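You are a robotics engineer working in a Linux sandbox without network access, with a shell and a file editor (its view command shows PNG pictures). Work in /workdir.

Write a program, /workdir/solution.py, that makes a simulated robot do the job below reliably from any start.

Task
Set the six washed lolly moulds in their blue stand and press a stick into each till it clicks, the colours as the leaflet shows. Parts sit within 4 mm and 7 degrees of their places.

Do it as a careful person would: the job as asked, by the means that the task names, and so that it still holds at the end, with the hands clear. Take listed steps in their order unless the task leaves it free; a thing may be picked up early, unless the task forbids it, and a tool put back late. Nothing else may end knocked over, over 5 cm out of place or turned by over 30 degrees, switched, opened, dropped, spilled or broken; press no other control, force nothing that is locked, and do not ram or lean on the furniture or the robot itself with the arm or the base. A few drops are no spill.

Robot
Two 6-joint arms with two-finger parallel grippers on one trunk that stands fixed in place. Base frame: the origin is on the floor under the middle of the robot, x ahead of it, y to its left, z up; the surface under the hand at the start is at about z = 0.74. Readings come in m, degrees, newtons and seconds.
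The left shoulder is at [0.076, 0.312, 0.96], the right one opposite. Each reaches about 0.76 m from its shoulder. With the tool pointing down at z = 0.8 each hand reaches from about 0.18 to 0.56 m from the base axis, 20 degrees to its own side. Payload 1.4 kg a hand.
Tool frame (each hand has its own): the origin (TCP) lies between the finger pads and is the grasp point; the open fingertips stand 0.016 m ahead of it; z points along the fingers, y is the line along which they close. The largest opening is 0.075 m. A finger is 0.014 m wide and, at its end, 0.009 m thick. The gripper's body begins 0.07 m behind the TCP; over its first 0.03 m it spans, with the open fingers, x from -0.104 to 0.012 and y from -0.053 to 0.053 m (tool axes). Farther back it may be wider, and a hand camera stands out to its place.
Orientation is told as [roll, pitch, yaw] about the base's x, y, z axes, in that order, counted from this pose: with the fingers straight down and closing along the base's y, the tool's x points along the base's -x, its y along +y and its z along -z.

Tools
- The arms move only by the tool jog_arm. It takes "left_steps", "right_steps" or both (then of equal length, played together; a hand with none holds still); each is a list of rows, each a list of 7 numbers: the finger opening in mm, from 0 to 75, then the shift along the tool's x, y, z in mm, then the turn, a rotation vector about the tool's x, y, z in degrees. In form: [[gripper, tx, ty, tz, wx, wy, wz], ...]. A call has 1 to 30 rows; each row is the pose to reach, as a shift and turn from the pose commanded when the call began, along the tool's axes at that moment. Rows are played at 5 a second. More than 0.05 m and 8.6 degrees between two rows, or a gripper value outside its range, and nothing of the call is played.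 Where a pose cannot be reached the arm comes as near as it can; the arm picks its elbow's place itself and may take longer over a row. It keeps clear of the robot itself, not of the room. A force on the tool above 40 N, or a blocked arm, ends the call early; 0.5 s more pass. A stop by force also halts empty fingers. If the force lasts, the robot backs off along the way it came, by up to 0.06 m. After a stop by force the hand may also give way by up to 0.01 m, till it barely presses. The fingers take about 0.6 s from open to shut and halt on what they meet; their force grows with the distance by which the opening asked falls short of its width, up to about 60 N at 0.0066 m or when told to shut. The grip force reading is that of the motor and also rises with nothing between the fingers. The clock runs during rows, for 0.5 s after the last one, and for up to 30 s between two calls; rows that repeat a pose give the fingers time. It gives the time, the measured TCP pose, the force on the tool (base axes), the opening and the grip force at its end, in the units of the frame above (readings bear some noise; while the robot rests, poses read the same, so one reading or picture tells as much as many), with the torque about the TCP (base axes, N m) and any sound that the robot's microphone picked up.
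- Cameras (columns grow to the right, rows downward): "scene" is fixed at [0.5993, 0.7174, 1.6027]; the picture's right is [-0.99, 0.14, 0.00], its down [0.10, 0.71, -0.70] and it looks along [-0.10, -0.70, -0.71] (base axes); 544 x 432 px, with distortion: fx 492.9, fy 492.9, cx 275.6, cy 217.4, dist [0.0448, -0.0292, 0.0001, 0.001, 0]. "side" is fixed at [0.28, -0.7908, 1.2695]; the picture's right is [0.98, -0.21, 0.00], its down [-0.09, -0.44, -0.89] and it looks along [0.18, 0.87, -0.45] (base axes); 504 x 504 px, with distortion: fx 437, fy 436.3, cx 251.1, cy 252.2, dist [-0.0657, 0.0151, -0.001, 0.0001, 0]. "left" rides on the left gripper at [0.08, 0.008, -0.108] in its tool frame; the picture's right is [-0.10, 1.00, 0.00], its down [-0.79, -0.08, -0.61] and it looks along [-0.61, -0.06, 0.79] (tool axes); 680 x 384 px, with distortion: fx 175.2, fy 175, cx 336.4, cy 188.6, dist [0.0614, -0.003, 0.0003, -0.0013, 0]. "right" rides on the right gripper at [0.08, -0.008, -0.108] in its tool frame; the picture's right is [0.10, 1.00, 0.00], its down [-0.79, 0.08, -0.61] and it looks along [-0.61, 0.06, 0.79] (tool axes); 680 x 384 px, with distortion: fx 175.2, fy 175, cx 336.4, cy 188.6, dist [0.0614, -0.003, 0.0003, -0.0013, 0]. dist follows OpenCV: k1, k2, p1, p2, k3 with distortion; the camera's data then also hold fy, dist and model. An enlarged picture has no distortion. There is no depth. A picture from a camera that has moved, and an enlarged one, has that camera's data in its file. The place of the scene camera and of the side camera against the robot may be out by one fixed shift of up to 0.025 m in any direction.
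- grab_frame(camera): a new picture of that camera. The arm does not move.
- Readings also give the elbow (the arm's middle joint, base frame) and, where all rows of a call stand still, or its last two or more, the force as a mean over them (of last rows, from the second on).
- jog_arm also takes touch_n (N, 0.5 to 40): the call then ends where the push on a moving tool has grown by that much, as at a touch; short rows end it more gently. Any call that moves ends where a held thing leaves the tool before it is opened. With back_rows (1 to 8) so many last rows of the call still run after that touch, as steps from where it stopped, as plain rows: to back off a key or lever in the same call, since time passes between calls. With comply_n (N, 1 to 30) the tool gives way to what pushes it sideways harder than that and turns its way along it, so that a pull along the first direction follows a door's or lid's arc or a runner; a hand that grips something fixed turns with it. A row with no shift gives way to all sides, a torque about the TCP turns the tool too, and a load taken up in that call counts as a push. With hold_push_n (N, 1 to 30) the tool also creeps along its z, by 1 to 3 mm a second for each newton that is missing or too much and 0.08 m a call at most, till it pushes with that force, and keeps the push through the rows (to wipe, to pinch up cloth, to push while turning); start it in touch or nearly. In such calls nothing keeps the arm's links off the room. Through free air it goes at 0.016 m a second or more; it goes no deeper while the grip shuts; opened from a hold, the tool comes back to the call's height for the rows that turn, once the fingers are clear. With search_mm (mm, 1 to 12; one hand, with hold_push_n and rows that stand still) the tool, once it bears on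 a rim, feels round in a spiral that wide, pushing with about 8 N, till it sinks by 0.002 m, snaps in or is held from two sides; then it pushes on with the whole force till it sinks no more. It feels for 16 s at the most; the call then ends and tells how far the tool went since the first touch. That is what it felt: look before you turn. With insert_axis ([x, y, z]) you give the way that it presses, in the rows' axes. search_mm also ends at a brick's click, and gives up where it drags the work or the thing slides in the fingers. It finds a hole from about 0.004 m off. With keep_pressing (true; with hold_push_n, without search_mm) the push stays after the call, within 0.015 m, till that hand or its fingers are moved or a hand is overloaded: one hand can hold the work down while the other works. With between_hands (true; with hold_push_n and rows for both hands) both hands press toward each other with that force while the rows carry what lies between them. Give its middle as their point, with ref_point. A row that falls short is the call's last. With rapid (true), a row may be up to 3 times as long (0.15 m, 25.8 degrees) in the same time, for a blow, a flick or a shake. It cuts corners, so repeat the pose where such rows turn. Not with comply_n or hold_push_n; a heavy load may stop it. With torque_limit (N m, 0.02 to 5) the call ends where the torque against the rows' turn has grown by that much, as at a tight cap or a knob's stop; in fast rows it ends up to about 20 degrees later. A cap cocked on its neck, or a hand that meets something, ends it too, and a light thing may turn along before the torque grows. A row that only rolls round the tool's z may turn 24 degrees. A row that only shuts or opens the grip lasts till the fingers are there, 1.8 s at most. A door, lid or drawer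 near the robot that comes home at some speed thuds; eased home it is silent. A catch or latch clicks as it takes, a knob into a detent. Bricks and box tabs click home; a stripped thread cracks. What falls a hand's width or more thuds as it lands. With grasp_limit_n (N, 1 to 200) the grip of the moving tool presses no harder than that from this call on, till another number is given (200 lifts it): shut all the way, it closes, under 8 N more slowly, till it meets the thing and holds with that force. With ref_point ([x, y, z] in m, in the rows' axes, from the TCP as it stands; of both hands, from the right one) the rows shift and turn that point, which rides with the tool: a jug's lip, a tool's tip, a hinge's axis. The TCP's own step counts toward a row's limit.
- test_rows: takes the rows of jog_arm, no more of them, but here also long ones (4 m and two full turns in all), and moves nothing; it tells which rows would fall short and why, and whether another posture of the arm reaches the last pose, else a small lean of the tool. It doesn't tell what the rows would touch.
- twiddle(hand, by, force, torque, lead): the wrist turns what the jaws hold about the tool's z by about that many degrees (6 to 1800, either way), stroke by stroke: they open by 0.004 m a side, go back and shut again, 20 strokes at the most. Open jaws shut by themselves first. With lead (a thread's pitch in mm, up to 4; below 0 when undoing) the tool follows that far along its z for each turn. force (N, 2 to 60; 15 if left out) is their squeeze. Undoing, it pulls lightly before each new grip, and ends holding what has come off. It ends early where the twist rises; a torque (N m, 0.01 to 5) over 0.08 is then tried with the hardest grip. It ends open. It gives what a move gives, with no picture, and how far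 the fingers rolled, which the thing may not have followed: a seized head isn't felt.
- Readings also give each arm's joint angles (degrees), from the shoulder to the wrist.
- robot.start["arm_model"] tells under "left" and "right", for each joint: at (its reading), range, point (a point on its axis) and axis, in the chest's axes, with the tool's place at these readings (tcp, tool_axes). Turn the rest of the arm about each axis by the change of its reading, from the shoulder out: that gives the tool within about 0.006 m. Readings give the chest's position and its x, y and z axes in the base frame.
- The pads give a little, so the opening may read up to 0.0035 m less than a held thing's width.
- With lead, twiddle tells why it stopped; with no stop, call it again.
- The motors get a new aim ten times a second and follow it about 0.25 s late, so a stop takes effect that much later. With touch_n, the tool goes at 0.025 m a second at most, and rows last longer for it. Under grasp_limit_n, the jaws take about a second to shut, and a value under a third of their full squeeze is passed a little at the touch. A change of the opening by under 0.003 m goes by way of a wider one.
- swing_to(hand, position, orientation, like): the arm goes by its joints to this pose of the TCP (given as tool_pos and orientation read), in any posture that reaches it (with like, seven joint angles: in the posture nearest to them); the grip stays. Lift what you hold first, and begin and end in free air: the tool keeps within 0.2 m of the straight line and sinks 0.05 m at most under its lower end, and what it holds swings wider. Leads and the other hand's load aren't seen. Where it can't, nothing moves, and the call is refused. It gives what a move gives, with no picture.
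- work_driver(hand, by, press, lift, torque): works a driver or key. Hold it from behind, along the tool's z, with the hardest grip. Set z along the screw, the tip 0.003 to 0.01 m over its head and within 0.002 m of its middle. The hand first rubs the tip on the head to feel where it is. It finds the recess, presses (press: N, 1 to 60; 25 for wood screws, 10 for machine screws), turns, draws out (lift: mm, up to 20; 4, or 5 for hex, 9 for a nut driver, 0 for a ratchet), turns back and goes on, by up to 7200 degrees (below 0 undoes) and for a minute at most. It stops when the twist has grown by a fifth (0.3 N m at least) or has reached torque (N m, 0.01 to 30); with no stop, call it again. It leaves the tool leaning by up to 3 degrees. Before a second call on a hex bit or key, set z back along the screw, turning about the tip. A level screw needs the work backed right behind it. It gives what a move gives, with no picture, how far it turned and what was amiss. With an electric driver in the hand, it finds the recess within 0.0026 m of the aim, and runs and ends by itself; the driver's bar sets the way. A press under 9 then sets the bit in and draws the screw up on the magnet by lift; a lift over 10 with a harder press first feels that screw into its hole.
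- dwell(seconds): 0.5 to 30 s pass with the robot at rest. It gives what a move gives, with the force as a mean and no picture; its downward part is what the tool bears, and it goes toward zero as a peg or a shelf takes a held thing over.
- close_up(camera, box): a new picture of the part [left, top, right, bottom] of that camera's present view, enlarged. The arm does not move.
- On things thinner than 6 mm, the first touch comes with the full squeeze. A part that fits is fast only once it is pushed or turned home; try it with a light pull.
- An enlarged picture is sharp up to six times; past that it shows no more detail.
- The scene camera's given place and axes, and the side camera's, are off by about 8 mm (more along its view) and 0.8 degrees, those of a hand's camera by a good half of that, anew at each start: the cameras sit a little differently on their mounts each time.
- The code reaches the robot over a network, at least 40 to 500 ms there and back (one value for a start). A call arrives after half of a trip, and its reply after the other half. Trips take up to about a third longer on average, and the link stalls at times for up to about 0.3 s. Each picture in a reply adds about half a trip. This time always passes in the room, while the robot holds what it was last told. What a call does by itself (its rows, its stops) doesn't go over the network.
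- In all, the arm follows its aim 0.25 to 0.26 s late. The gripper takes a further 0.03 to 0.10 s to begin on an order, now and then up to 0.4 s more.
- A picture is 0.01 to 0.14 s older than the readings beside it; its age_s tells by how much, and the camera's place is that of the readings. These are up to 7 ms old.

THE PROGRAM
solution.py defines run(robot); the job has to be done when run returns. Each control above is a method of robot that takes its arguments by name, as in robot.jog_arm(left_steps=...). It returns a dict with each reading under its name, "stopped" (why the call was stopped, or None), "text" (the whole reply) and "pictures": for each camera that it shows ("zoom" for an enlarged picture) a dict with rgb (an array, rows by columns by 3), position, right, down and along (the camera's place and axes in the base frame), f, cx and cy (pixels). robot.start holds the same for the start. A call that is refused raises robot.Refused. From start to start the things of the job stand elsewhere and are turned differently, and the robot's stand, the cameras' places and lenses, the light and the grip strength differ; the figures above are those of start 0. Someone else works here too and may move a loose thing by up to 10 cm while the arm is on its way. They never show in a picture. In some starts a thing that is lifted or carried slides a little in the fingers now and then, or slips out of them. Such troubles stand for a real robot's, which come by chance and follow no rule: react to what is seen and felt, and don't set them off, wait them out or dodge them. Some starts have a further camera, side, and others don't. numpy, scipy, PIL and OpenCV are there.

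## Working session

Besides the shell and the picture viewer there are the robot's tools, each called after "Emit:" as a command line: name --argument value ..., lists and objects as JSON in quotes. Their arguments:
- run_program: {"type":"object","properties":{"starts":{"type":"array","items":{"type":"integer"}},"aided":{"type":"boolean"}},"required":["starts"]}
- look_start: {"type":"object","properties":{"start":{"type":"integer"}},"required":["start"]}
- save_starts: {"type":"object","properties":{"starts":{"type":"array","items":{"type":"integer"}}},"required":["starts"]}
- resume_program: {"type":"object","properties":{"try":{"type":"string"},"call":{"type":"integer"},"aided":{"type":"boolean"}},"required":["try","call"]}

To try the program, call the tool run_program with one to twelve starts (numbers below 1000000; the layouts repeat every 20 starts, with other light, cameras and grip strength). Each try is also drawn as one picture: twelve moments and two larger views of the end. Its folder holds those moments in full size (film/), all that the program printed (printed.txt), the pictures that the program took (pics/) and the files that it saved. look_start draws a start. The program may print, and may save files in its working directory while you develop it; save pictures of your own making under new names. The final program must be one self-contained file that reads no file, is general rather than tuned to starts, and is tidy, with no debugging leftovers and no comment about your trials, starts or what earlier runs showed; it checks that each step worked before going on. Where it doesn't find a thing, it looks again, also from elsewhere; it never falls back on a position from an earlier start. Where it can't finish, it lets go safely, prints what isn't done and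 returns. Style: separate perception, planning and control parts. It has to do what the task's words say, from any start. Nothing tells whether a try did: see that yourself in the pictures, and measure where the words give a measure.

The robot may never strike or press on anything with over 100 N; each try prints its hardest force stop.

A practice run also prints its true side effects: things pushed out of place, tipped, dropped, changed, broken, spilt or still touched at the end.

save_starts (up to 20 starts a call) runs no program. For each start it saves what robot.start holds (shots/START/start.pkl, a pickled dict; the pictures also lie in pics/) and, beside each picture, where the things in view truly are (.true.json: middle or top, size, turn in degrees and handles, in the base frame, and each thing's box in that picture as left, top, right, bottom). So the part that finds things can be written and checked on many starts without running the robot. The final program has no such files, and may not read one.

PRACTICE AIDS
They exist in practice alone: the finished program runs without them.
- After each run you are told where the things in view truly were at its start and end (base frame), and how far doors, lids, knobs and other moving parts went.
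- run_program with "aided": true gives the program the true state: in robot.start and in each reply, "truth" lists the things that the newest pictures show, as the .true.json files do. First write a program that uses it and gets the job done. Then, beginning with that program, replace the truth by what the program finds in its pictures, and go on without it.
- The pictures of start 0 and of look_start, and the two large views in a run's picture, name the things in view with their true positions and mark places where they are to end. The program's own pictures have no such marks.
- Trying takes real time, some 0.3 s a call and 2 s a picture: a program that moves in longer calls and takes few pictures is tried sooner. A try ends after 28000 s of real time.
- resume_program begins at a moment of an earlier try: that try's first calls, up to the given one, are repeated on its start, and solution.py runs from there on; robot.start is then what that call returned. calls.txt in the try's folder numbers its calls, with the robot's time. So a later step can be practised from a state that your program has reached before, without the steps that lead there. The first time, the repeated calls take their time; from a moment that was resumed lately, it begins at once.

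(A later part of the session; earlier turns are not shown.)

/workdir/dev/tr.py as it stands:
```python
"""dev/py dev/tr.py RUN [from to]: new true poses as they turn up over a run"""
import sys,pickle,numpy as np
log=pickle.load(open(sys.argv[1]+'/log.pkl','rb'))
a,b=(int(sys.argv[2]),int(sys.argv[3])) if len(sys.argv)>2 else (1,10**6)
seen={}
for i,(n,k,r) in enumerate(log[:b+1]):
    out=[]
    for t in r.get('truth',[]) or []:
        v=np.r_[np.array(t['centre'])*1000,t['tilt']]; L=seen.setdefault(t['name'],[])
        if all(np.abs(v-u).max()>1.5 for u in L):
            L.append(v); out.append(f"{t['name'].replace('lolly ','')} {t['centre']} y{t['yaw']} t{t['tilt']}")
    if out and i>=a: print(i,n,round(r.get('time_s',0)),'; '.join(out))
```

```bash
cd /workdir && awk -F'[][]' '$2>=105 && $2<=130' runs/017_start112/trace.txt | grep -v "check " | cut -c1-200; dev/py dev/tr.py runs/017_start112 110 125 | cut -c1-160; awk -F'[][]' '$2>=320 && $2<=340' runs/017_start118/trace.txt | grep -v "check " | cut -c1-200; dev/py dev/tr.py runs/017_start118 322 332 | cut -c1-160
```

```text
[106] pick white mould left [ 0.34  -0.002 -0.941  0.398  0.25   0.771]
[108] sight white mould 1.0 1.0 [ 0.5 -1.3  0.6 -0.  -0.8  0. ]
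[112] grip 0.0281 0.0298 [0.4 1.2 2.7] [ 0.8 -0.3  1.1  0.3 -0.1  0.1]
[113] reply left stopped in row 3 (left hand): the held thing left the tool; the commanded pose is now the measured one None 0.0 [ 2.4  0.5 -0.2] [0.399 0.249 0.804] []
[113] back left mould: the left arm was stopped: stopped in row 3 (left hand): the held thing left the tool; the commanded pose is now the measured one
[117] found white mould [0.423 0.251 0.772] [ 1.    -0.005  0.009] False
[119] pick white mould left [ 0.338 -0.002 -0.941  0.394  0.25   0.77 ]
[121] sight white mould 1.0 1.0 [-0.   1.2  0.8 -0.  -1.2 -0. ]
[125] grip 0.028 0.0298 [3.  0.  3.7] [ 0.7 -0.6 -0.8 -0.  -0.3 -0.4]
[126] meet [ 0.449 -0.787 -0.423  0.403  0.017  0.906] [ 0.161  0.846 -0.508  0.42  -0.017  0.938]
[129] sight white mould 0.98 0.8 [-0.4 -0.3 -0.7  2.8  1.2 -0.4]
111 jog_arm 235 mould [0.414, 0.248, 0.772] y-92.0 t92
113 jog_arm 239 mould [0.408, 0.249, 0.771] y-91.0 t90
[320] sight pink stick 0.99 1.0 [-1.6 -0.9  1.6  0.2 -0.3  0. ]
[324] grip 0.0138 0.0135 [ 1.  -0.3  1.3] [ 1.1  0.3 -0.2  0.1 -0.2  0.4]
[327] held pink stick 0.87 0.68 [ 0.5  0.2  1.4 -3.6  8.3 -0. ]
[327] mould 0.81 0.96 [ 1.2  0.9 -0.5  0.5 -0.4 -0. ]
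[327] front middle stick: the pink stick has slid in the fingers
[330] held pink stick 0.88 0.69 [ 0.2 -0.5 -0.5  0.1 -0.4  0. ]
[330] mould 0.92 0.95 [-0.6  1.5  1.   0.1 -0.2  0. ]
[334] press 0 [ 0.4  0.2  1.5  0.2 -0.3 -0.1] [-6.7 -4.9  2.5]
[335] reply right None snap 0.0125 [-3.2 -3.2  4.6] [ 0.441 -0.017  0.869] []
[335] press 2 [ 0.7 -0.   0.2  0.1 -0.1 -0.2] [-3.2 -3.2  4.6]
[338] home pink stick 0.88 1.0 [-1.   0.7  1.8  0.  -0.7  0. ]
325 jog_arm 716 stick [0.567, -0.311, 0.867] y-90.0 t1
326 jog_arm 720 stick [0.448, -0.008, 0.91] y-87.0 t9
329 jog_arm 724 stick [0.448, -0.011, 0.901] y-87.0 t1
331 jog_arm 727 stick [0.451, -0.007, 0.909] y-87.0 t0
332 jog_arm 730 stick [0.448, -0.01, 0.852] y-87.0 t1
```

```bash
cd /workdir && cat dev/build.sh && dev/build.sh && wc solution.py && grep -nE '_tb|dg\(|\.force|DEV|open\(' solution.py; awk 'length>125{print FILENAME": "FNR": "length}' solution.py; ls runs | tail -5
```

```text
#!/bin/bash
# build.sh [extra dev files...] ; no args -> final file
cd /workdir
python3 - "$@" <<'P'
import sys,glob
parts=[open(f).read().strip('\n') for f in sorted(glob.glob('src/[1-5]*.py'))]+[open(f).read().strip('\n') for f in sys.argv[1:]]
src='\n\n\n'.join(parts)+'\n'
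if not sys.argv[1:]: src=''.join(l for l in src.splitlines(True) if '# DEV' not in l).replace('\n\n\n\n\n','\n\n\n')
compile(src,'solution.py','exec'); open('solution.py','w').write(src); print(src.count('\n'),'lines')
P
1873 lines
 1873 10531 87335 solution.py
solution.py: 1363: 126
solution.py: 1524: 127
solution.py: 1578: 126
017_start115
017_start116
017_start117
017_start118
017_start119
```

```bash
cd /workdir && cat src/1_geometry.py src/2_*.py | head -420
```

```text
"""Set six lolly moulds in their stand and press a stick into each, coloured as the leaflet shows.

Both arms are calibrated against the stand through their hand cameras. Every part is located
by fitting its outline in a hand picture just before it is gripped and before it is put in.
A mould that lies on its side is picked by one hand and passed to the other, which holds it upright.

Lengths are in metres. A pose is a 4x4 matrix in the base frame. A part's own z axis points up
when the part is in its place, and its origin is the face on which it then rests.
"""
from dataclasses import dataclass
from functools import lru_cache
from itertools import combinations, product

import cv2
import numpy as np
from scipy.optimize import linear_sum_assignment
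from scipy.spatial import ConvexHull
from scipy.spatial.transform import Rotation

# ======================================================================================
# Geometry
# ======================================================================================

MM = 1e-3
DEG = np.pi / 180
UP = np.array([0.0, 0.0, 1.0])
TOOL_DOWN = np.diag([-1.0, 1.0, -1.0])


def unit(v):
    v = np.asarray(v, float)
    return v / np.maximum(np.linalg.norm(v, axis=-1, keepdims=True), 1e-12)


def turn(rotvec):
    return Rotation.from_rotvec(rotvec).as_matrix()


def pose(rot=np.eye(3), pos=(0.0, 0.0, 0.0)):
    out = np.eye(4)
    out[:3, :3], out[:3, 3] = rot, pos
    return out


def inverse(T):
    return np.linalg.inv(T)


def place(T, points):
    """The points, given in the frame of T (one pose or a stack), in the frame around it."""
    moved = np.asarray(points, float) @ np.swapaxes(T[..., :3, :3], -1, -2)
    return moved + (T[..., None, :3, 3] if T.ndim > 2 else T[:3, 3])


def shifted(T, offset):
    out = T.copy()
    out[..., :3, 3] += offset
    return out


def twisted(T, step):
    """T shifted by step[:3] and turned about its own origin by step[3:], in base axes."""
    return pose(turn(step[3:]) @ T[:3, :3], T[:3, 3] + step[:3])


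def gap(A, B):
    """The shift and turn that twisted() needs to take A to B; works on stacks as well."""
    rot = B[..., :3, :3] @ np.swapaxes(A[..., :3, :3], -1, -2)
    return np.concatenate([B[..., :3, 3] - A[..., :3, 3], Rotation.from_matrix(rot).as_rotvec()], -1)


def angle(a, b):
    return np.arccos(np.clip(unit(a) @ unit(b), -1, 1))


def within(A, B, distance, tilt):
    """Whether two poses agree in their origins and their z axes."""
    return np.linalg.norm(A[:3, 3] - B[:3, 3]) < distance and angle(A[:3, 2], B[:3, 2]) < tilt


def swung(azimuth, tilt):
    """A rotation that leans the down direction by tilt (degrees) toward the azimuth."""
    return turn(azimuth * DEG * UP) @ turn([0, -tilt * DEG, 0])


def aim(azimuth, tilt):
    """The tool's axes when it leans by tilt from straight down toward the azimuth."""
    return swung(azimuth, tilt) @ TOOL_DOWN


def aligned(T, axis):
    """T turned the shortest way so that its z lies along the axis."""
    return twisted(T, np.r_[0, 0, 0, unit(np.cross(T[:3, 2], axis)) * angle(T[:3, 2], axis)])


def squared(T):
    """The same axis as T, with its x in the upright plane through that axis."""
    axis = T[:3, 2]
    return pose(swung(np.arctan2(-axis[1], -axis[0]) / DEG, angle(axis, UP) / DEG), T[:3, 3])


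def grid(*axes):
    return np.array(list(product(*axes)), float)


def steps(limit, step):
    return np.arange(-round(limit / step), round(limit / step) + 1) * step


def segment(a, b, spacing):
    """Evenly spread points between a and b, without the ends."""
    count = max(1, round(np.linalg.norm(b - a) / spacing))
    return a + ((np.arange(count) + 0.5) / count)[:, None] * (b - a)


def circle(radius, height, spacing):
    """Points of a circle round the z axis, and their radial directions."""
    around = np.linspace(0, 2 * np.pi, max(12, round(2 * np.pi * radius / spacing)), endpoint=False)
    radial = np.c_[np.cos(around), np.sin(around), 0 * around]
    return radius * radial + height * UP, radial


def edge_normals(eye, points, tangents, outward):
    """Normals of the planes through the eye and the edges, on their outward side."""
    normals = unit(np.cross(tangents, points - eye))
    return normals * np.sign(np.sum(normals * outward, -1, keepdims=True))


class Lathe:
    """A solid of revolution about z, from a profile of (height, radius) in millimetres."""

    def __init__(self, profile):
        self.profile = np.array(profile, float) * MM
        self.low, self.high = self.profile[0, 0], self.profile[-1, 0]
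        self.cones = [(a, b) for a, b in zip(self.profile, self.profile[1:]) if b[0] > a[0]]
        self.border = np.vstack([(self.low, 0), self.profile, (self.high, 0)])
        widest = self.profile[:, 1].max()
        self.corners = np.vstack([circle(1.04 * widest, s, 1)[0] for s in (self.low, self.high)])
        levels = np.arange(self.low, self.high, 8 * MM)
        rings = list(self.profile) + [(s, self.radius(s)) for s in levels]
        self.skin = np.vstack([circle(r, s, 9 * MM)[0] for s, r in rings])

    def above(self, height):
        """The piece of this solid over a height."""
        return Lathe(self.profile[self.profile[:, 0] >= height][1:] / MM)

    def radius(self, height):
        return np.interp(height, *self.profile.T)

    def distance(self, points):
        flat = np.stack([points[..., 2], np.hypot(points[..., 0], points[..., 1])], -1)
        nearest = np.inf
        for a, b in zip(self.border, self.border[1:]):
            along = np.clip((flat - a) @ (b - a) / ((b - a) @ (b - a)), 0, 1)
            nearest = np.minimum(nearest, np.linalg.norm(flat - a - along[..., None] * (b - a), axis=-1))
        inside = (flat[..., 0] > self.low) & (flat[..., 0] < self.high) & (flat[..., 1] < self.radius(flat[..., 0]))
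        return np.where(inside, -nearest, nearest)

    def blocks(self, eye, points, far=1.0, margin=0.0):
        """Whether each ray from the eye meets the solid within far times the way to its point."""
        ray = points - eye
        rise = np.where(np.abs(ray[:, 2]) < 1e-9, 1e-9, ray[:, 2])
        hit = np.zeros(len(points), bool)
        for (s0, r0), (s1, r1) in self.cones:
            slope = (r1 - r0) / (s1 - s0)
            ends = (s0 - margin - eye[2]) / rise, (s1 + margin - eye[2]) / rise
            first, last = np.maximum(np.minimum(*ends), 0), np.minimum(np.maximum(*ends), far)
            radius, growth = r0 + margin + slope * (eye[2] - s0), slope * ray[:, 2]
            a = ray[:, 0] ** 2 + ray[:, 1] ** 2 - growth ** 2
            b = ray[:, :2] @ eye[:2] - radius * growth
            c = eye[:2] @ eye[:2] - radius ** 2
            t = np.array([first, last, np.clip(-b / np.maximum(a, 1e-12), first, last)])
            hit |= (last > first) & ((a * t * t + 2 * b * t + c).min(0) < 0)
        return hit

    def outline(self, eye, spacing):
        """Points of the silhouette as seen from the eye, with their edge normals."""
        points, tangents, outward = [], [], []
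        bearing, away = np.arctan2(eye[1], eye[0]), max(np.hypot(eye[0], eye[1]), 1e-6)
        for ((s0, r0), (s1, r1)), side in product(self.cones, (1, -1)):
            slope = (r1 - r0) / (s1 - s0)
            around = bearing + side * np.arccos(np.clip((r0 + slope * (eye[2] - s0)) / away, -1, 1))
            radial = np.array([np.cos(around), np.sin(around), 0])
            line = segment(r0 * radial + s0 * UP, r1 * radial + s1 * UP, spacing)
            points.append(line)
            tangents.append(np.tile(slope * radial + UP, (len(line), 1)))
            outward.append(np.tile(radial, (len(line), 1)))
        for before, corner, after in zip(self.border, self.border[1:], self.border[2:]):
            bulge = unit(corner - before) + unit(corner - after)
            ring, radial = circle(corner[1], corner[0], spacing)
            points.append(ring)
            tangents.append(np.cross(UP, radial))
            outward.append(bulge[0] * UP + bulge[1] * radial)
        points, tangents, outward = map(np.vstack, (points, tangents, outward))
        free = ~self.blocks(eye, points, 10.0, -0.02 * MM)
        return points[free], edge_normals(eye, points[free], tangents[free], outward[free])


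class Hull:
    """The convex solid round some corner points."""

    def __init__(self, corners, spacing=15 * MM):
        hull = ConvexHull(corners)
        self.corners = hull.points[hull.vertices]
        self.planes = np.unique(hull.equations.round(6), axis=0)
        skin = [self.corners]
        for triangle in hull.points[hull.simplices]:
            n = int(np.linalg.norm(triangle - np.roll(triangle, 1, 0), axis=1).max() / spacing * 1.5) + 1
            skin.append(np.array([(i, j, n - i - j) for i in range(n + 1) for j in range(n + 1 - i)]) @ triangle / n)
        skin = np.vstack(skin)
        spread = np.unique(np.round(skin / spacing), axis=0, return_index=True)[1]
        self.skin = np.vstack([self.corners, skin[spread]])

    def distance(self, points):
        return (points @ self.planes[:, :3].T + self.planes[:, 3]).max(-1)

    def blocks(self, eye, points, far=1.0, margin=0.0):
        """Whether each ray from the eye meets the solid within far times the way to its point."""
        rate = (points - eye) @ self.planes[:, :3].T
        rate = np.where(np.abs(rate) < 1e-9, 1e-9, rate)
        t = (margin - self.planes[:, 3] - self.planes[:, :3] @ eye) / rate
        return np.where(rate < 0, t, 0).max(1, initial=0) < np.where(rate > 0, t, far).min(1, initial=far)


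# The stand is a box whose top has two rows of three holes. Its origin is the middle of the top.
STAND_TOP = MM * np.array([(74, 108, 0), (-74, 108, 0), (-74, -108, 0), (74, -108, 0)])
STAND_HEIGHT = 66 * MM
STAND = Hull(np.vstack([STAND_TOP, STAND_TOP - STAND_HEIGHT * UP]))
HOLES = MM * grid((36, -36), (68, 0, -68), (0,))
HOLE_RADIUS = 17.6 * MM


class StandOutline:
    """The rims of the stand's top and of its open holes; with walls, the rest of its silhouette too."""

    def __init__(self, open_holes=HOLES, walls=False):
        self.open_holes, self.walls = open_holes, walls

    def outline(self, eye, spacing):
        points, tangents, outward = [], [], []
        drop = STAND_HEIGHT * UP
        for a, b in zip(STAND_TOP, np.roll(STAND_TOP, 1, 0)):
            out = unit(a + b)
            walls = [(a, a - drop, np.sign(a)), (a - drop, b - drop, out - UP)] if self.walls else []
            for start, end, side in [(a, b, out)] + walls:
                line = segment(start, end, 1.5 * spacing)
                line = line[(line[:, 2] == 0) | ~STAND.blocks(eye, line, 10.0, -0.1 * MM)]
                points.append(line)
                tangents.append(np.tile(end - start, (len(line), 1)))
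                outward.append(np.tile(side, (len(line), 1)))
        ring, radial = circle(HOLE_RADIUS, 0, spacing)
        for hole in self.open_holes:
            points.append(hole + ring)
            tangents.append(np.cross(UP, radial))
            outward.append(-radial)
        points, tangents, outward = map(np.vstack, (points, tangents, outward))
        return points, edge_normals(eye, points, tangents, outward)


class FingerOutline:
    """The edges of both fingers that the hand's own camera sees against the room, in the tool frame."""

    EDGE = MM * np.array([(-49.6, 2.2, -32.9), (-7, -0.3, 12.8), (6.3, 0, 15.9), (6.9, 2.6, 15.6),
                          (6.8, 7.6, -11.5), (6.6, 24.4, -51.6)])
    OUTWARD = np.array([(0, -1, 0), (0, -1, 0), (1, 0, 1), (0, 1, 0), (0, 1, 0)], float)
    DENSITY = (0.4, 1, 4, 1, 0.5)

    def __init__(self, width):
        self.width = width

    def outline(self, eye, spacing):
        points, tangents, outward = [], [], []
        for side in (1, -1):
            mirror = np.array([1, side, 1])
            edge = (self.EDGE + (0, self.width / 2, 0)) * mirror
            for a, b, out, density in zip(edge, edge[1:], self.OUTWARD * mirror, self.DENSITY):
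                line = segment(a, b, spacing / density)
                points.append(line)
                tangents.append(np.tile(b - a, (len(line), 1)))
                outward.append(np.tile(out, (len(line), 1)))
        points, tangents, outward = map(np.vstack, (points, tangents, outward))
        return points, edge_normals(eye, points, tangents, outward)


FINGER = MM * np.array([(7, 0, 16), (-7, 0, 14), (7, 4, 16), (-7, 4, 14), (7, 9, 0), (7, 26, -52), (7, 26, -70),
                        (7, 0, -70), (-84, 0, -70), (-84, 14, -70)])
PALM = [Hull(MM * grid((-104, 12), (-53, 53), (-70, -100))),
        Hull(np.vstack([circle(38 * MM, z * MM, 30 * MM)[0] - (44 * MM, 0, 0) for z in (-100, -150)]), 25 * MM),
        Hull(np.vstack([circle(70 * MM, z * MM, 50 * MM)[0] - (44 * MM, 0, 0) for z in (-150, -270)]), 35 * MM),
        Hull(MM * np.vstack([grid((68, 98), (-22, 22), (-96, -126)), grid((-10,), (-8, 8), (-120, -140))]))]


@lru_cache(None)
def fingers(opening_mm):
    finger = FINGER + (0, opening_mm * MM / 2, 0)
    return [Hull(finger, 7 * MM), Hull(finger * (1, -1, 1), 7 * MM)]


def hand_bodies(opening, tool=np.eye(4)):
    """Fingers, palm, wrist and camera of a hand at this pose."""
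    return [Body(shape, tool) for shape in fingers(round(opening / MM)) + PALM]


@dataclass(frozen=True, eq=False)
class Kind:
    """A sort of part: its shape, the heights at which it is gripped, and the tilts at which it may rest."""
    name: str
    shape: Lathe
    head: float
    shanks: tuple
    rest_tilts: tuple


MOULD = Kind("mould", Lathe([(-56, 11), (-54, 13.15), (0, 16.3), (0, 21.5), (3, 21.5), (3, 16.5), (29, 18)]),
             head=21 * MM, shanks=(-24 * MM, -45 * MM), rest_tilts=(0, 86, 180))
STICK = Kind("stick", Lathe([(-56, 1.5), (-53, 2.75), (-6, 2.75), (-6, 12.4), (-3, 14), (0, 14), (0, 22), (0.5, 22.45),
                             (2.5, 22.45), (2.5, 6.75), (33.2, 6.75), (35.2, 7.65), (38.7, 7.65), (40, 6.8)]),
             head=21 * MM, shanks=(-30 * MM, -45 * MM), rest_tilts=(0, 70, 112))
TOPS = {kind: kind.shape.above(0) for kind in (MOULD, STICK)}
RIM_HEIGHT = MOULD.shape.high
SURFACE_HEIGHT = 0.745


@dataclass(eq=False)
class Body:
    shape: object
    pose: np.ndarray


@dataclass(eq=False)
class Part:
    """A mould or a stick. It may stand in a rack or in one of the stand's holes; done means home for good."""
    kind: Kind
    colour: str
    pose: np.ndarray
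    hole: int = None
    racked: bool = False
    done: bool = False
    setbacks: int = 0

    @property
    def shape(self):
        return self.kind.shape

    @property
    def seen_shape(self):
        """The shape without the foot, where a rack or a hole hides that."""
        return TOPS[self.kind] if self.racked or self.hole is not None else self.shape

    @property
    def name(self):
        return f"{self.colour} {self.kind.name}"


def cloud(bodies):
    return np.vstack([np.empty((0, 3))] + [place(body.pose, body.shape.skin) for body in bodies])


class Chain:
    """One arm's kinematics: as its motors read it and, once calibrated, as it truly stands.

    The calibration holds six joint offsets, six joint sags, the shift and tilt of the arm's foot,
    and a turn of the tool.
    """

    PRIOR = np.r_[np.zeros(6), 0, 0.012, 0.022, 0.105, 0.03, 0, np.zeros(9)]
    SPREAD = np.r_[DEG * np.array([4, 0.6, 0.6, 2.5, 2.5, 2.5]), 1e-4, 0.01, 0.02, 0.03, 0.015, 1e-4,
                   [30 * MM] * 3, [0.5 * DEG] * 6]
    LIMIT_MARGIN = DEG * np.array([(3, 3), (3, 3), (24, 3), (3, 3), (6, 6), (4, 4)])

    def __init__(self, start, side):
        model = start["arm_model"][side]
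        chest = pose(np.array(start["chest axes"]).T, start["chest position"])
        self.used = [i for i, axis in enumerate(model["axis"]) if np.linalg.norm(axis) > 0.5]
        self.home = DEG * np.array(model["at"])[self.used]
        self.limits = DEG * np.array(model["range"])[self.used]
        self.points = place(chest, np.array(model["point"])[self.used])
        self.axes = unit(np.array(model["axis"])[self.used] @ chest[:3, :3].T)
        self.twists = np.zeros((6, 4, 4))
        self.twists[:, :3, :3] = np.cross(np.eye(3), self.axes[:, None])
        self.twists[:, :3, 3] = np.cross(self.points, self.axes)
        self.tool = chest @ pose(Rotation.from_matrix(np.array(model["tool_axes"]).T).as_matrix(), model["tcp"])
        self.unlearn()

    def unlearn(self):
        self.calibration, self.sightings = self.PRIOR.copy(), []

    def read(self, q):
        """The tool's poses by the motors, with a point and the axis of each joint, for a stack of angles."""
        turned = (q - self.home)[..., None, None]
        links = np.eye(4) + np.sin(turned) * self.twists + (1 - np.cos(turned)) * (self.twists @ self.twists)
        for j in range(1, 6):
            links[:, j] = links[:, j - 1] @ links[:, j]
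        points = np.einsum("njab,jb->nja", links[..., :3, :3], self.points) + links[..., :3, 3]
        return links[:, 5] @ self.tool, points, np.einsum("njab,jb->nja", links[..., :3, :3], self.axes)

    def true(self, q, calibration=None):
        """As read(), but where the tool truly is."""
        c = self.calibration if calibration is None else calibration
        tool, points, axes = self.read(q)
        weight = place(tool, [(-44 * MM, 0, -130 * MM)])
        levers = np.sum(np.cross(weight - points, -UP) * axes, -1)
        tool, points, axes = self.read(q + c[:6] + c[6:12] * levers)
        tilt = turn(c[15:18])
        foot = pose(tilt, self.points[0] - tilt @ self.points[0] + c[12:15])
        return foot @ tool @ pose(turn(c[18:21])), points, axes

    def joints_at(self, reading, q):
        """The joint angles near q that give exactly this read pose."""
        return self._descend(self.read, reading[None], q[None], self.limits + (-0.1, 0.1), 4)[0][0]

    def solve(self, goals, spare=1.0):
        """Joint angles for a stack of true poses, and which are in reach with some of the margin to spare."""
        wrist = place(goals, [(-44 * MM, 0, -200 * MM)])[:, 0] - self.points[0]
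        at_home = place(self.tool, (-44 * MM, 0, -200 * MM)) - self.points[0]
        swing = np.arctan2(wrist[:, 1], wrist[:, 0]) - np.arctan2(at_home[1], at_home[0])
        q = np.tile(DEG * np.array([0, 25, 95, 25, 90, 0]), (len(goals), 1))
        q[:, 0] = self.home[0] + swing * np.sign(self.axes[0, 2])
        return self._descend(self.true, goals, q, self.limits + spare * self.LIMIT_MARGIN * (1, -1), 30)
```

```bash
cd /workdir && sed -n 420,930p solution.py
```

```text
    @staticmethod
    def _descend(forward, goals, q, limits, rounds):
        q, weights = q.copy(), np.array([1, 1, 1, 0.2, 0.2, 0.2])
        left, misses = np.arange(len(q)), np.full(len(q), np.inf)
        for _ in range(rounds):
            tool, points, axes = forward(q[left])
            error = gap(tool, goals[left]) * weights
            J = np.concatenate([np.cross(axes, tool[:, None, :3, 3] - points), axes], -1) * weights
            step = np.linalg.solve(J @ np.swapaxes(J, 1, 2) + 2e-5 * np.eye(6), J @ error[..., None])[..., 0]
            step /= np.maximum(1, np.abs(step).max(1, keepdims=True) / 0.4)
            q[left] = np.clip(q[left] + step, *limits.T)
            before, misses[left] = misses[left], np.linalg.norm(error, axis=1)
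            left = left[(misses[left] > 0.1 * MM) & (misses[left] < 0.97 * before)]
            if not len(left):
                break
        return q, misses < 0.3 * MM

    def ease(self, q):
        """From 0 to 1, how far each posture of a stack keeps from the joints' limits."""
        slack = np.minimum(q - self.limits[:, 0] - self.LIMIT_MARGIN[:, 0],
                           self.limits[:, 1] - self.LIMIT_MARGIN[:, 1] - q)
        return np.clip(slack.min(-1) / (15 * DEG), 0, 1)

    def bearing(self, point):
        """The azimuth of a point, in degrees, from the arm's foot."""
        return np.arctan2(point[..., 1] - self.points[0, 1], point[..., 0] - self.points[0, 0]) / DEG

    def learn(self, q, tool, covariance):
        """Refit the calibration, given that the tool was seen at this true pose with these angles."""
        play = np.diag(np.r_[[0.5 * MM] * 3, [0.13 * DEG] * 3] ** 2)
        self.sightings.append((q, tool, np.linalg.inv(np.linalg.cholesky(covariance + play))))
        qs, tools, whiten = map(np.array, zip(*self.sightings))

        def misfit(c):
            return (whiten @ gap(tools, self.true(qs, c)[0])[..., None])[..., 0]

        for _ in range(4):
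            c = self.calibration
            r = misfit(c)
            trust = np.repeat(1 / np.sqrt(1 + np.sum(r ** 2, 1) / 30), 6)
            J = np.array([(misfit(c + 1e-2 * d) - r).ravel() / 1e-2 for d in np.diag(self.SPREAD)]).T
            A = np.vstack([J * trust[:, None], np.eye(len(c))])
            b = np.r_[r.ravel() * trust, (c - self.PRIOR) / self.SPREAD]
            self.calibration = c - self.SPREAD * np.linalg.lstsq(A, b, rcond=None)[0]


# ======================================================================================
# Perception
# ======================================================================================

# Hue and its tolerance in degrees, then the ramps over saturation and brightness.
COLOURS = {
    "red": (359, 12, (0.55, 0.68), (0.15, 0.25)),
    "orange": (22, 13, (0.66, 0.76), (0.40, 0.55)),
    "yellow": (50, 12, (0.55, 0.68), (0.30, 0.45)),
    "green": (137, 32, (0.35, 0.50), (0.12, 0.20)),
    "purple": (275, 28, (0.35, 0.50), (0.12, 0.20)),
    "pink": (344, 20, (0.18, 0.26), (0.40, 0.55)),
    "blue": (220, 20, (0.35, 0.50), (0.08, 0.15)),
}
STICK_COLOURS = ("red", "orange", "yellow", "green", "purple", "pink")


def ramp(x, low, high):
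    return np.clip((x - low) / (high - low), 0, 1)


def sample(image, uv):
    if not uv.size:
        return np.zeros(uv.shape[:-1] + image.shape[2:], image.dtype)
    flat = uv.reshape(-1, uv.shape[-2], 2).astype(np.float32)
    values = cv2.remap(image, flat[..., 0], flat[..., 1], cv2.INTER_LINEAR, borderMode=cv2.BORDER_REPLICATE)
    return values.reshape(uv.shape[:-1] + image.shape[2:])


def white_balance(rgb):
    """Channel gains that make the brightest nearly grey things in a picture neutral."""
    pixels = rgb.reshape(-1, 3).astype(np.float32)
    low, high = pixels.min(1), pixels.max(1)
    grey = pixels[(low > 0.72 * high) & (high < 248) & (low > 100)]
    if len(grey) < 100:
        return np.ones(3, np.float32)
    white = np.median(grey[grey.min(1) >= np.percentile(grey.min(1), 80)], 0)
    return (white.mean() / white).astype(np.float32)


class View:
    """An undistorted picture with the pose of its camera; what the own hand covers counts as unseen."""

    def __init__(self, picture, camera, gains, own_hand=()):
        self.camera, self.focal = camera, picture["f"]
        self.centre = np.array([picture["cx"], picture["cy"]])
        self.image = cv2.GaussianBlur(picture["rgb"].astype(np.float32), (0, 0), 0.8)
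        balanced = np.where(self.image.min(2, keepdims=True) > 245, self.image, self.image * gains)
        self.hue, self.saturation, self.value = cv2.split(cv2.cvtColor(balanced / 255, cv2.COLOR_RGB2HSV))
        self.paleness = np.minimum(balanced.min(2) / 255, 1) * ramp(self.saturation, 0.75, 0.25)
        self.maps = {}
        self.open = np.zeros(self.image.shape[:2], np.float32)
        self.open[4:-4, 4:-4] = 1
        for corners in own_hand:
            shadow = cv2.convexHull(self.project(corners).round().astype(np.int32))
            cv2.fillConvexPoly(self.open, shadow, 0)
            cv2.polylines(self.open, [shadow], True, 0, 5)

    @property
    def eye(self):
        return self.camera[:3, 3]

    def local(self, points):
        return (points - self.eye) @ self.camera[:3, :3]

    def project(self, points):
        local = self.local(points)
        return self.centre + self.focal * local[..., :2] / np.maximum(local[..., 2:], 1e-3)

    def ray(self, pixel):
        return self.camera[:3, :3] @ np.r_[(pixel - self.centre) / self.focal, 1]

    def at_height(self, pixel, height):
        """Where a pixel's ray meets a level plane; None where it does not."""
        ray = self.ray(pixel)
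        return self.eye + ray * (height - self.eye[2]) / ray[2] if ray[2] < -0.1 and height < self.eye[2] else None

    def pixels_per_metre(self, point):
        return self.focal / max(self.local(point)[2], 0.03)

    def likeness(self, colour, slack=1.0):
        """For each pixel, from 0 to 1, how much it looks like the colour; more slack lets more pass."""
        if (colour, slack) not in self.maps:
            if colour == "white":
                like = ramp(self.saturation, 0.26, 0.16) * ramp(self.value, 0.25, 0.55)
            elif colour == "black":
                like = ramp(self.value, 0.42, 0.30)
            else:
                hue, tolerance, saturation, value = COLOURS[colour]
                off = np.abs((self.hue - hue + 180) % 360 - 180) / slack
                like = ramp(off, tolerance, 0.7 * tolerance) * ramp(self.saturation * slack, *saturation)
                like *= ramp(self.value * slack ** 2, *value)
                if colour == "pink":
                    like *= ramp(self.saturation / slack, 0.66, 0.56)
            self.maps[colour, slack] = like.astype(np.float32)
        return self.maps[colour, slack]

    def contrast(self, colour):
        """As likeness(), but a part still stands out where it is shaded or tinted by its neighbours."""
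        if colour in STICK_COLOURS:
            return (self.likeness(colour) + self.likeness(colour, 1.3) + self.likeness(colour, 1.8)) / 3
        return self.paleness if colour == "white" else self.likeness(colour)


@dataclass
class Fit:
    """A pose found in a picture. Support is the share of the visible outline that was found there."""
    pose: np.ndarray
    covariance: np.ndarray
    support: float
    seen: float

    def good(self, support=0.6, seen=0.3):
        return self.support >= support and self.seen >= seen


def spread(shift, tilt, height=None, spin=None):
    """A pose's covariance from standard deviations: shifts in millimetres, turns in degrees."""
    return np.diag(np.r_[MM * np.array([shift, shift, height or shift]), DEG * np.array([tilt, tilt, spin or tilt])]) ** 2


def grip_spread(tool):
    """How a part may sit otherwise than thought between flat fingers."""
    axes = np.kron(np.eye(2), tool[:3, :3])
    return axes @ np.diag(np.r_[MM * np.array([5, 1.5, 5]), DEG * np.array([2, 6, 2])]) ** 2 @ axes.T


def in_sight(view, points, screens):
    """Which points are in the picture and not behind one of the screens."""
    visible = (view.local(points)[:, 2] > 0.02) & (sample(view.open, view.project(points)) > 0.5)
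    nearer = points + 1.5 * MM * unit(view.eye - points)
    for body in screens:
        to_body = inverse(body.pose)
        visible &= ~body.shape.blocks(place(to_body, view.eye), place(to_body, nearer), margin=0.5 * MM)
    return visible


def trace(view, shape, T, screens):
    """The visible outline of a shape: points, edge normals, and the share of the whole that it is."""
    spacing = np.clip(5 / view.pixels_per_metre(T[:3, 3]), 1.5 * MM, 4 * MM)
    points, normals = shape.outline(place(inverse(T), view.eye), spacing)
    points, normals = place(T, points), normals @ T[:3, :3].T
    visible = in_sight(view, points, screens)
    return points[visible], normals[visible], visible.sum() / max(len(visible), 1)


def find_edges(view, colour, pixels, directions, reach):
    """For each outline pixel, the offset along its direction to the best edge, and whether there is one."""
    offsets = np.arange(-reach - 2.5, reach + 2.51, 0.5)
    lines = pixels[:, None] + offsets[:, None] * directions[:, None]
    shades, like = sample(view.image, lines), sample(view.contrast(colour), lines)
    slope = np.linalg.norm(shades[:, 2:] - shades[:, :-2], axis=2)
    before, here, after = slope[:, 3:-5], slope[:, 4:-4], slope[:, 5:-3]
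    inner, outer, offsets = like[:, 1:-9], like[:, 9:-1], offsets[5:-5]
    gate = ramp(inner, 0.04, 0.3) * (0.25 + np.clip((inner - outer) / (inner + outer + 0.1), -0.15, 1))
    if colour == "blue":
        value = sample(view.value, lines)
        gate *= (value[:, 1:-9] / np.maximum(value[:, :-9].max(1, keepdims=True), 0.05)) ** 2
    is_edge = (here >= before) & (here >= after) & (here > 2.5)
    score = is_edge * np.sqrt(here) * gate * np.exp(-(offsets / (1.2 * reach)) ** 2)
    best = np.arange(len(pixels)), score.argmax(1)
    bend = np.minimum(before[best] - 2 * here[best] + after[best], -1e-6)
    return offsets[best[1]] + 0.25 * (before[best] - after[best]) / bend, score[best] > 0


def refine(view, shape, colour, guess, doubt, screens=(), reach=3 * MM, expected=None):
    """Move a shape from the guess until its outline lies on the picture's edges."""
    T, expected = guess, guess if expected is None else expected
    prior = np.linalg.inv(doubt)
    widest = max(3.0, reach * view.pixels_per_metre(guess[:3, 3]))
    for search in np.round(np.r_[widest, np.geomspace(widest, 2, 6), 2] * 2) / 2:
        points, normals, seen = trace(view, shape, T, screens)
        if len(points) < 12:
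            return Fit(T, doubt, 0.0, seen)
        across = (normals @ view.camera[:3, :3])[:, :2]
        length = np.maximum(np.linalg.norm(across, axis=1, keepdims=True), 0.1)
        offsets, found = find_edges(view, colour, view.project(points), across / length, search)
        pull = normals * view.focal / (view.local(points)[:, 2:] * length)
        J = np.hstack([pull, np.cross(points - T[:3, 3], pull)])
        step, scale = np.zeros(6), max(0.6, search / 4)
        for _ in range(4):
            weight = found / (scale ** 2 + (offsets - J @ step) ** 2) / 2
            information = J.T @ (J * weight[:, None]) + prior
            step = np.linalg.solve(information, J.T @ (weight * offsets) + prior @ gap(T, expected))
        T = twisted(T, step)
    support = np.mean(found & (np.abs(offsets - J @ step) < max(1.0, 0.4 * MM * view.pixels_per_metre(T[:3, 3]))))
    return Fit(T, np.linalg.inv(information), support, seen)


def slide(view, shape, colour, guess, shifts, step, screens=()):
    """The shift of the guess that puts the most colour just inside its outline and the least outside."""
    points, normals, seen = trace(view, shape, guess, screens)
    if len(points) < 12:
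        return 0.0, guess
    every = max(1, len(points) // 120)
    points, across = points[::every], unit((normals[::every] @ view.camera[:3, :3])[:, :2])
    depth = max(1.5, 0.7 * step * view.pixels_per_metre(guess[:3, 3]))
    pixels = view.project(points + shifts[:, None])
    like = view.contrast(colour)
    score = sum(sample(like, pixels - k * depth * across) - sample(like, pixels + k * depth * across) for k in (0.5, 1))
    score = np.mean(score * sample(view.open, pixels), 1) / 2 * min(1, seen / 0.4)
    return score.max(), shifted(guess, shifts[score.argmax()])


def locate(view, shape, colour, guess, doubt, screens=(), span=9 * MM):
    """Find a shape that is within some distance of the guess."""
    step = max(span / 5, 1.5 * MM)
    shifts = grid(steps(span, step), steps(span, step), steps(span, 3 * step)) @ view.camera[:3, :3].T
    starts = [guess, slide(view, shape, colour, guess, shifts, step, screens)[1]]
    fits = [refine(view, shape, colour, start, doubt, screens, expected=guess) for start in starts]
    return max(fits, key=lambda fit: fit.support * min(fit.seen, 0.5))


def locate_part(view, part, screens):
    """Find a part that rests near where it was thought to be."""
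    doubt = spread(4, 0.5) if part.racked else spread(2, 1.5, 3) if part.done else spread(4, 3)
    return locate(view, part.seen_shape, part.colour, part.pose, doubt, screens, 12 * MM)


def locate_held(view, part, tool, screens):
    """Find a part between the fingers, where it may have slid or swung."""
    best = None
    for swing in (0, 12, -12, 25, -25, 40, -40):
        guess = tool @ pose(turn([0, swing * DEG, 0])) @ inverse(tool) @ part.pose
        fit = locate(view, part.shape, part.colour, guess, grip_spread(tool), screens, 15 * MM)
        best = fit if best is None or fit.support > best.support + 0.05 else best
        if best.good(0.75):
            break
    return best


def blobs(mask, smallest):
    """The outer contours of a mask's patches, the largest first."""
    contours = cv2.findContours(mask.astype(np.uint8), cv2.RETR_EXTERNAL, cv2.CHAIN_APPROX_NONE)[0]
    return sorted((c for c in contours if cv2.contourArea(c) >= smallest), key=cv2.contourArea, reverse=True)


def middle(contour):
    m = cv2.moments(contour)
    return np.array([m["m10"], m["m01"]]) / m["m00"]


def find_stand(view, open_holes=HOLES):
    """The stand, anywhere in the picture, with its x axis pointing away from the robot; else None."""
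    top, whole, fits = SURFACE_HEIGHT + 5 * MM + STAND_HEIGHT, StandOutline(open_holes, walls=True), []
    shifts = grid(steps(48 * MM, 6 * MM), steps(48 * MM, 6 * MM), steps(24 * MM, 12 * MM))
    for contour in blobs(view.likeness("blue") > 0.5, 600)[:2]:
        spot = view.at_height(middle(cv2.convexHull(contour)), top - STAND_HEIGHT / 2)
        if spot is None:
            continue
        guesses = [pose(swung(heading, 0), np.r_[spot[:2], top]) for heading in range(-90, 90, 6)]
        ranked = sorted((slide(view, whole, "blue", g, shifts, 8 * MM) for g in guesses), key=lambda s: -s[0])
        for _, guess in ranked[:3]:
            rough = refine(view, whole, "blue", guess, spread(20, 4), reach=12 * MM)
            rough = refine(view, whole, "blue", rough.pose, spread(20, 4), reach=4 * MM)
            fits.append(refine(view, StandOutline(open_holes), "blue", rough.pose, spread(20, 4)))
    fits = [fit for fit in fits if fit.good(0.6, 0.5)]
    if not fits:
        return None
    best = max(fits, key=lambda fit: fit.support)
    if best.pose[0, 0] < 0:
        best.pose = best.pose @ pose(swung(180, 0))
    return best


def locate_stand(view, guess, doubt, open_holes=HOLES, screens=(), span=9 * MM):
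    """Find the stand near a guess, by its silhouette first and then by the rims of its top."""
    rough = locate(view, StandOutline(open_holes, walls=True), "blue", guess, doubt, screens, span)
    fits = [refine(view, StandOutline(open_holes), "blue", start, doubt, screens, expected=guess)
            for start in (guess, rough.pose)]
    return max(fits, key=lambda fit: fit.support)


def blue_fields(view):
    """The outlines of the largest blue patches."""
    return [cv2.convexHull(contour) for contour in blobs(view.likeness("blue") > 0.5, 200)[:6]]


def coloured_discs(view, field):
    """The middles of the discs on a blue field, in the order of STICK_COLOURS; None unless each colour has one."""
    inside = cv2.erode(cv2.fillConvexPoly(np.zeros(view.hue.shape, np.uint8), field, 1), np.ones((5, 5), np.uint8))
    discs = blobs(inside * (view.likeness("blue") < 0.5), cv2.contourArea(field) / 50)
    if len(discs) != len(STICK_COLOURS):
        return None
    centres = np.array([middle(disc) for disc in discs])
    chroma = view.saturation * np.exp(1j * DEG * view.hue)
    rings = [((centre + disc[:, 0]) / 2).round().astype(int) for centre, disc in zip(centres, discs)]
    seen = np.array([chroma[ring[:, 1], ring[:, 0]].mean() for ring in rings])
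    wished = np.array([COLOURS[colour][2][1] * np.exp(1j * DEG * COLOURS[colour][0]) for colour in STICK_COLOURS])
    order = linear_sum_assignment(np.abs(wished[:, None] - seen) ** 2)[1]
    return centres[order] if np.abs(np.angle(seen[order] / wished)).max() < 35 * DEG else None


def reading_order(view, centres):
    """The order of six points that form two rows: the upper row first, each from the left. Else None."""
    cells = grid((0, 1), (0, 1, 2))
    upward = unit(view.project(view.eye + view.ray(centres.mean(0)) + 0.01 * UP) - centres.mean(0))
    for row in map(list, combinations(range(6), 3)):
        other = [i for i in range(6) if i not in row]
        rise = centres[row].mean(0) - centres[other].mean(0)
        rightward = centres @ (-rise[1], rise[0])
        order = sorted(row, key=rightward.__getitem__) + sorted(other, key=rightward.__getitem__)
        warp = cv2.findHomography(centres[order], cells)[0] if unit(rise) @ upward > 0.3 else None
        if warp is not None and np.abs(cv2.perspectiveTransform(centres[None, order], warp)[0] - cells).max() < 0.06:
            return order
    return None


def read_plan(view):
    """The colours in the leaflet's view from above, back row first and each row from the left; else None."""
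    for field in blue_fields(view):
        centres = coloured_discs(view, field)
        order = None if centres is None else reading_order(view, centres)
        if order:
            return tuple(STICK_COLOURS[i] for i in order)
    return None


def rest_height(kind, tilt):
    """How high a part's origin is over the surface on which it rests with its axis tilted so."""
    heights, radii = kind.shape.profile.T
    return np.max(radii * np.sin(tilt * DEG) - heights * np.cos(tilt * DEG))


def filled(view, shape, colour, T, screens):
    """The share of a part's inside that has its colour, leaving out what is hidden."""
    heights = np.linspace(shape.low + 4 * MM, shape.high - 4 * MM, 16)
    core = place(T, heights[:, None] * UP)
    across = unit(np.cross(T[:3, 2], core - view.eye)) * shape.radius(heights)[:, None]
    points = np.vstack([core + k * across for k in (-0.5, 0, 0.5)])
    points = points[in_sight(view, points, screens)]
    return np.mean(sample(view.likeness(colour, 1.8), view.project(points)) > 0.3) if len(points) else 0.0


def resting_poses(kind, floor):
    """The ways in which a part may lie or stand by itself on a floor: height, heading and tilt."""
    return [(floor + rest_height(kind, tilt), heading, tilt)
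            for tilt in kind.rest_tilts for heading in headings(tilt)]


def fallen_poses(kind, floor):
    """As resting_poses(), but at any tilt, and also on top of the other things."""
    return [(floor + level * MM + rest_height(kind, tilt), heading, tilt)
            for level in (0, 30, 60, 90) for tilt in range(10, 180, 20) for heading in headings(tilt)]


def headings(tilt):
    return np.linspace(0, 360, max(1, round(24 * np.sin(tilt * DEG))), endpoint=False)


def explain(view, kind, colour, pixel, poses, height_doubt, screens):
    """The part, in one of the poses, that best fits the patch of colour round a pixel; None if none fits."""
    shifts = grid(steps(36 * MM, 4 * MM), steps(36 * MM, 4 * MM), (0,))
    trials, fits = [], []
    for height, heading, tilt in poses:
        spot = view.at_height(pixel, height)
        if spot is not None:
            part = Part(kind, colour, pose(swung(heading, tilt), spot), racked=kind is STICK and tilt == 0)
            score, part.pose = slide(view, part.seen_shape, colour, part.pose, shifts, 4 * MM, screens)
            trials.append((score, part))
    for score, part in sorted(trials, key=lambda trial: -trial[0])[:4 + len(trials) // 50]:
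        if score < 0.2:
            break
        doubt, shape = spread(10, 1 if part.racked else 8, height_doubt), part.seen_shape
        fit = refine(view, shape, colour, part.pose, doubt, screens, 5 * MM)
        fit = refine(view, shape, colour, fit.pose, doubt, screens, expected=part.pose)
        part.pose = squared(fit.pose)
        if fit.good(0.8, 0.55) and filled(view, shape, colour, fit.pose, screens) > 0.8:
            fits.append((2 * fit.support + score, part))
    return max(fits, key=lambda fit: fit[0])[1] if fits else None


def find_parts(view, kind, colour, floor, screens, in_area, count, fallen=False):
    """Up to count parts of a colour within an area, other than the screens. Fallen ones may rest anyhow."""
    found, screens = [], list(screens)
    mask = ((view.likeness(colour) > 0.5) & (view.open > 0)).astype(np.uint8)
    mask = cv2.morphologyEx(mask, cv2.MORPH_CLOSE, np.ones((3, 3), np.uint8))
    depth, patches = cv2.distanceTransform(mask, cv2.DIST_L2, 3), cv2.connectedComponents(mask)[1]
    hard_tries = 3 * fallen
    for _ in range(200):
        known = [body for body in screens if isinstance(body, Part) and body.colour == colour]
        for part in known:
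            if view.local(part.pose[:3, 3])[2] > 0.08:
                shadow = view.project(place(part.pose, part.seen_shape.skin))
                cv2.fillConvexPoly(depth, cv2.convexHull(shadow.astype(np.int32)), 0)
        _, thickness, _, seed = cv2.minMaxLoc(depth)
        if thickness < 2 or len(found) >= count:
            break
        near = cv2.circle(np.zeros_like(mask), seed, int(2 * thickness) + 2, 1, -1)
        depth[(near > 0) & (patches == patches[seed[::-1]])] = 0
        spot = view.at_height(np.array(seed), floor + 40 * MM)
        if spot is None or not in_area(spot) or not 5 * MM < thickness / view.pixels_per_metre(spot) < 35 * MM:
            continue
        part = explain(view, kind, colour, np.array(seed), resting_poses(kind, floor), 4, screens)
        if part is None and hard_tries:
            hard_tries -= 1
            part = explain(view, kind, colour, np.array(seed), fallen_poses(kind, floor), 12, screens)
        if part and all(np.linalg.norm(other.pose[:3, 3] - part.pose[:3, 3]) > 25 * MM for other in known):
            found.append(part)
            screens.append(part)
    return found


# ======================================================================================
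# Planning
# ======================================================================================

GRIP_POINT = MM * np.array([-1, 0, 4])
HOLE_ORDER = (2, 1, 0, 5, 4, 3)
RACK_HEIGHT = 53 * MM
SHALLOWER = 6 * MM
STAND_OFF = 45 * MM
HOVER = 12 * MM
ROOMY = 15 * MM
TIGHT = 2.5 * MM
PASS_COST = 3
HEAD_LEANS = np.r_[-60:20:10, 20:61:5]
PASSING_LEANS = np.r_[-100:141:10]
SHANK_LEANS = np.r_[-100:-49:10, 80:181:10]
SPINS = np.array([pose(swung(spin, 0)) for spin in range(0, 360, 10)])
SHOULDER_DEGREE = DEG * np.array([0, 1, 0, 0, 0, 0])


class Scene:
    """What is known of the room. It is levelled on the stand as that was first seen."""

    def __init__(self):
        self.stand = None
        self.colours = None
        self.parts = []
        self.racks = []

    @property
    def floor(self):
        return self.stand.pose[2, 3] - STAND_HEIGHT if self.stand else SURFACE_HEIGHT + 0.12

    def bodies(self, *without):
        stand = [self.stand] if self.stand else []
        return [body for body in stand + self.racks + self.parts if body not in without]

    def seat(self, kind, hole):
        """The pose in which a part is to end."""
        return self.stand.pose @ pose(pos=HOLES[hole] + (RIM_HEIGHT * UP if kind is STICK else 0))

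    def seated(self, kind, hole):
        return next((part for part in self.parts if part.kind is kind and part.hole == hole), None)

    def open_holes(self):
        return [spot for hole, spot in enumerate(HOLES) if not self.seated(MOULD, hole)]

    def free_seats(self, kind):
        return [hole for hole in HOLE_ORDER if not self.seated(kind, hole) and (kind is MOULD or self.seated(MOULD, hole))]

    def loose(self, colour):
        """The parts of a colour that are not home: the least troublesome and nearest to the stand first."""
        return sorted((part for part in self.parts if part.colour == colour and not part.done),
                      key=lambda part: (part.setbacks, np.linalg.norm(part.pose[:3, 3] - self.stand.pose[:3, 3])))

    def lacks(self, colour):
        """For how many parts of a colour the place is not known."""
        return (len(HOLES) if colour == "white" else 1) - sum(part.colour == colour for part in self.parts)

    def missing(self):
        """The kinds and colours of the parts whose place is not known, and how many of each."""
```

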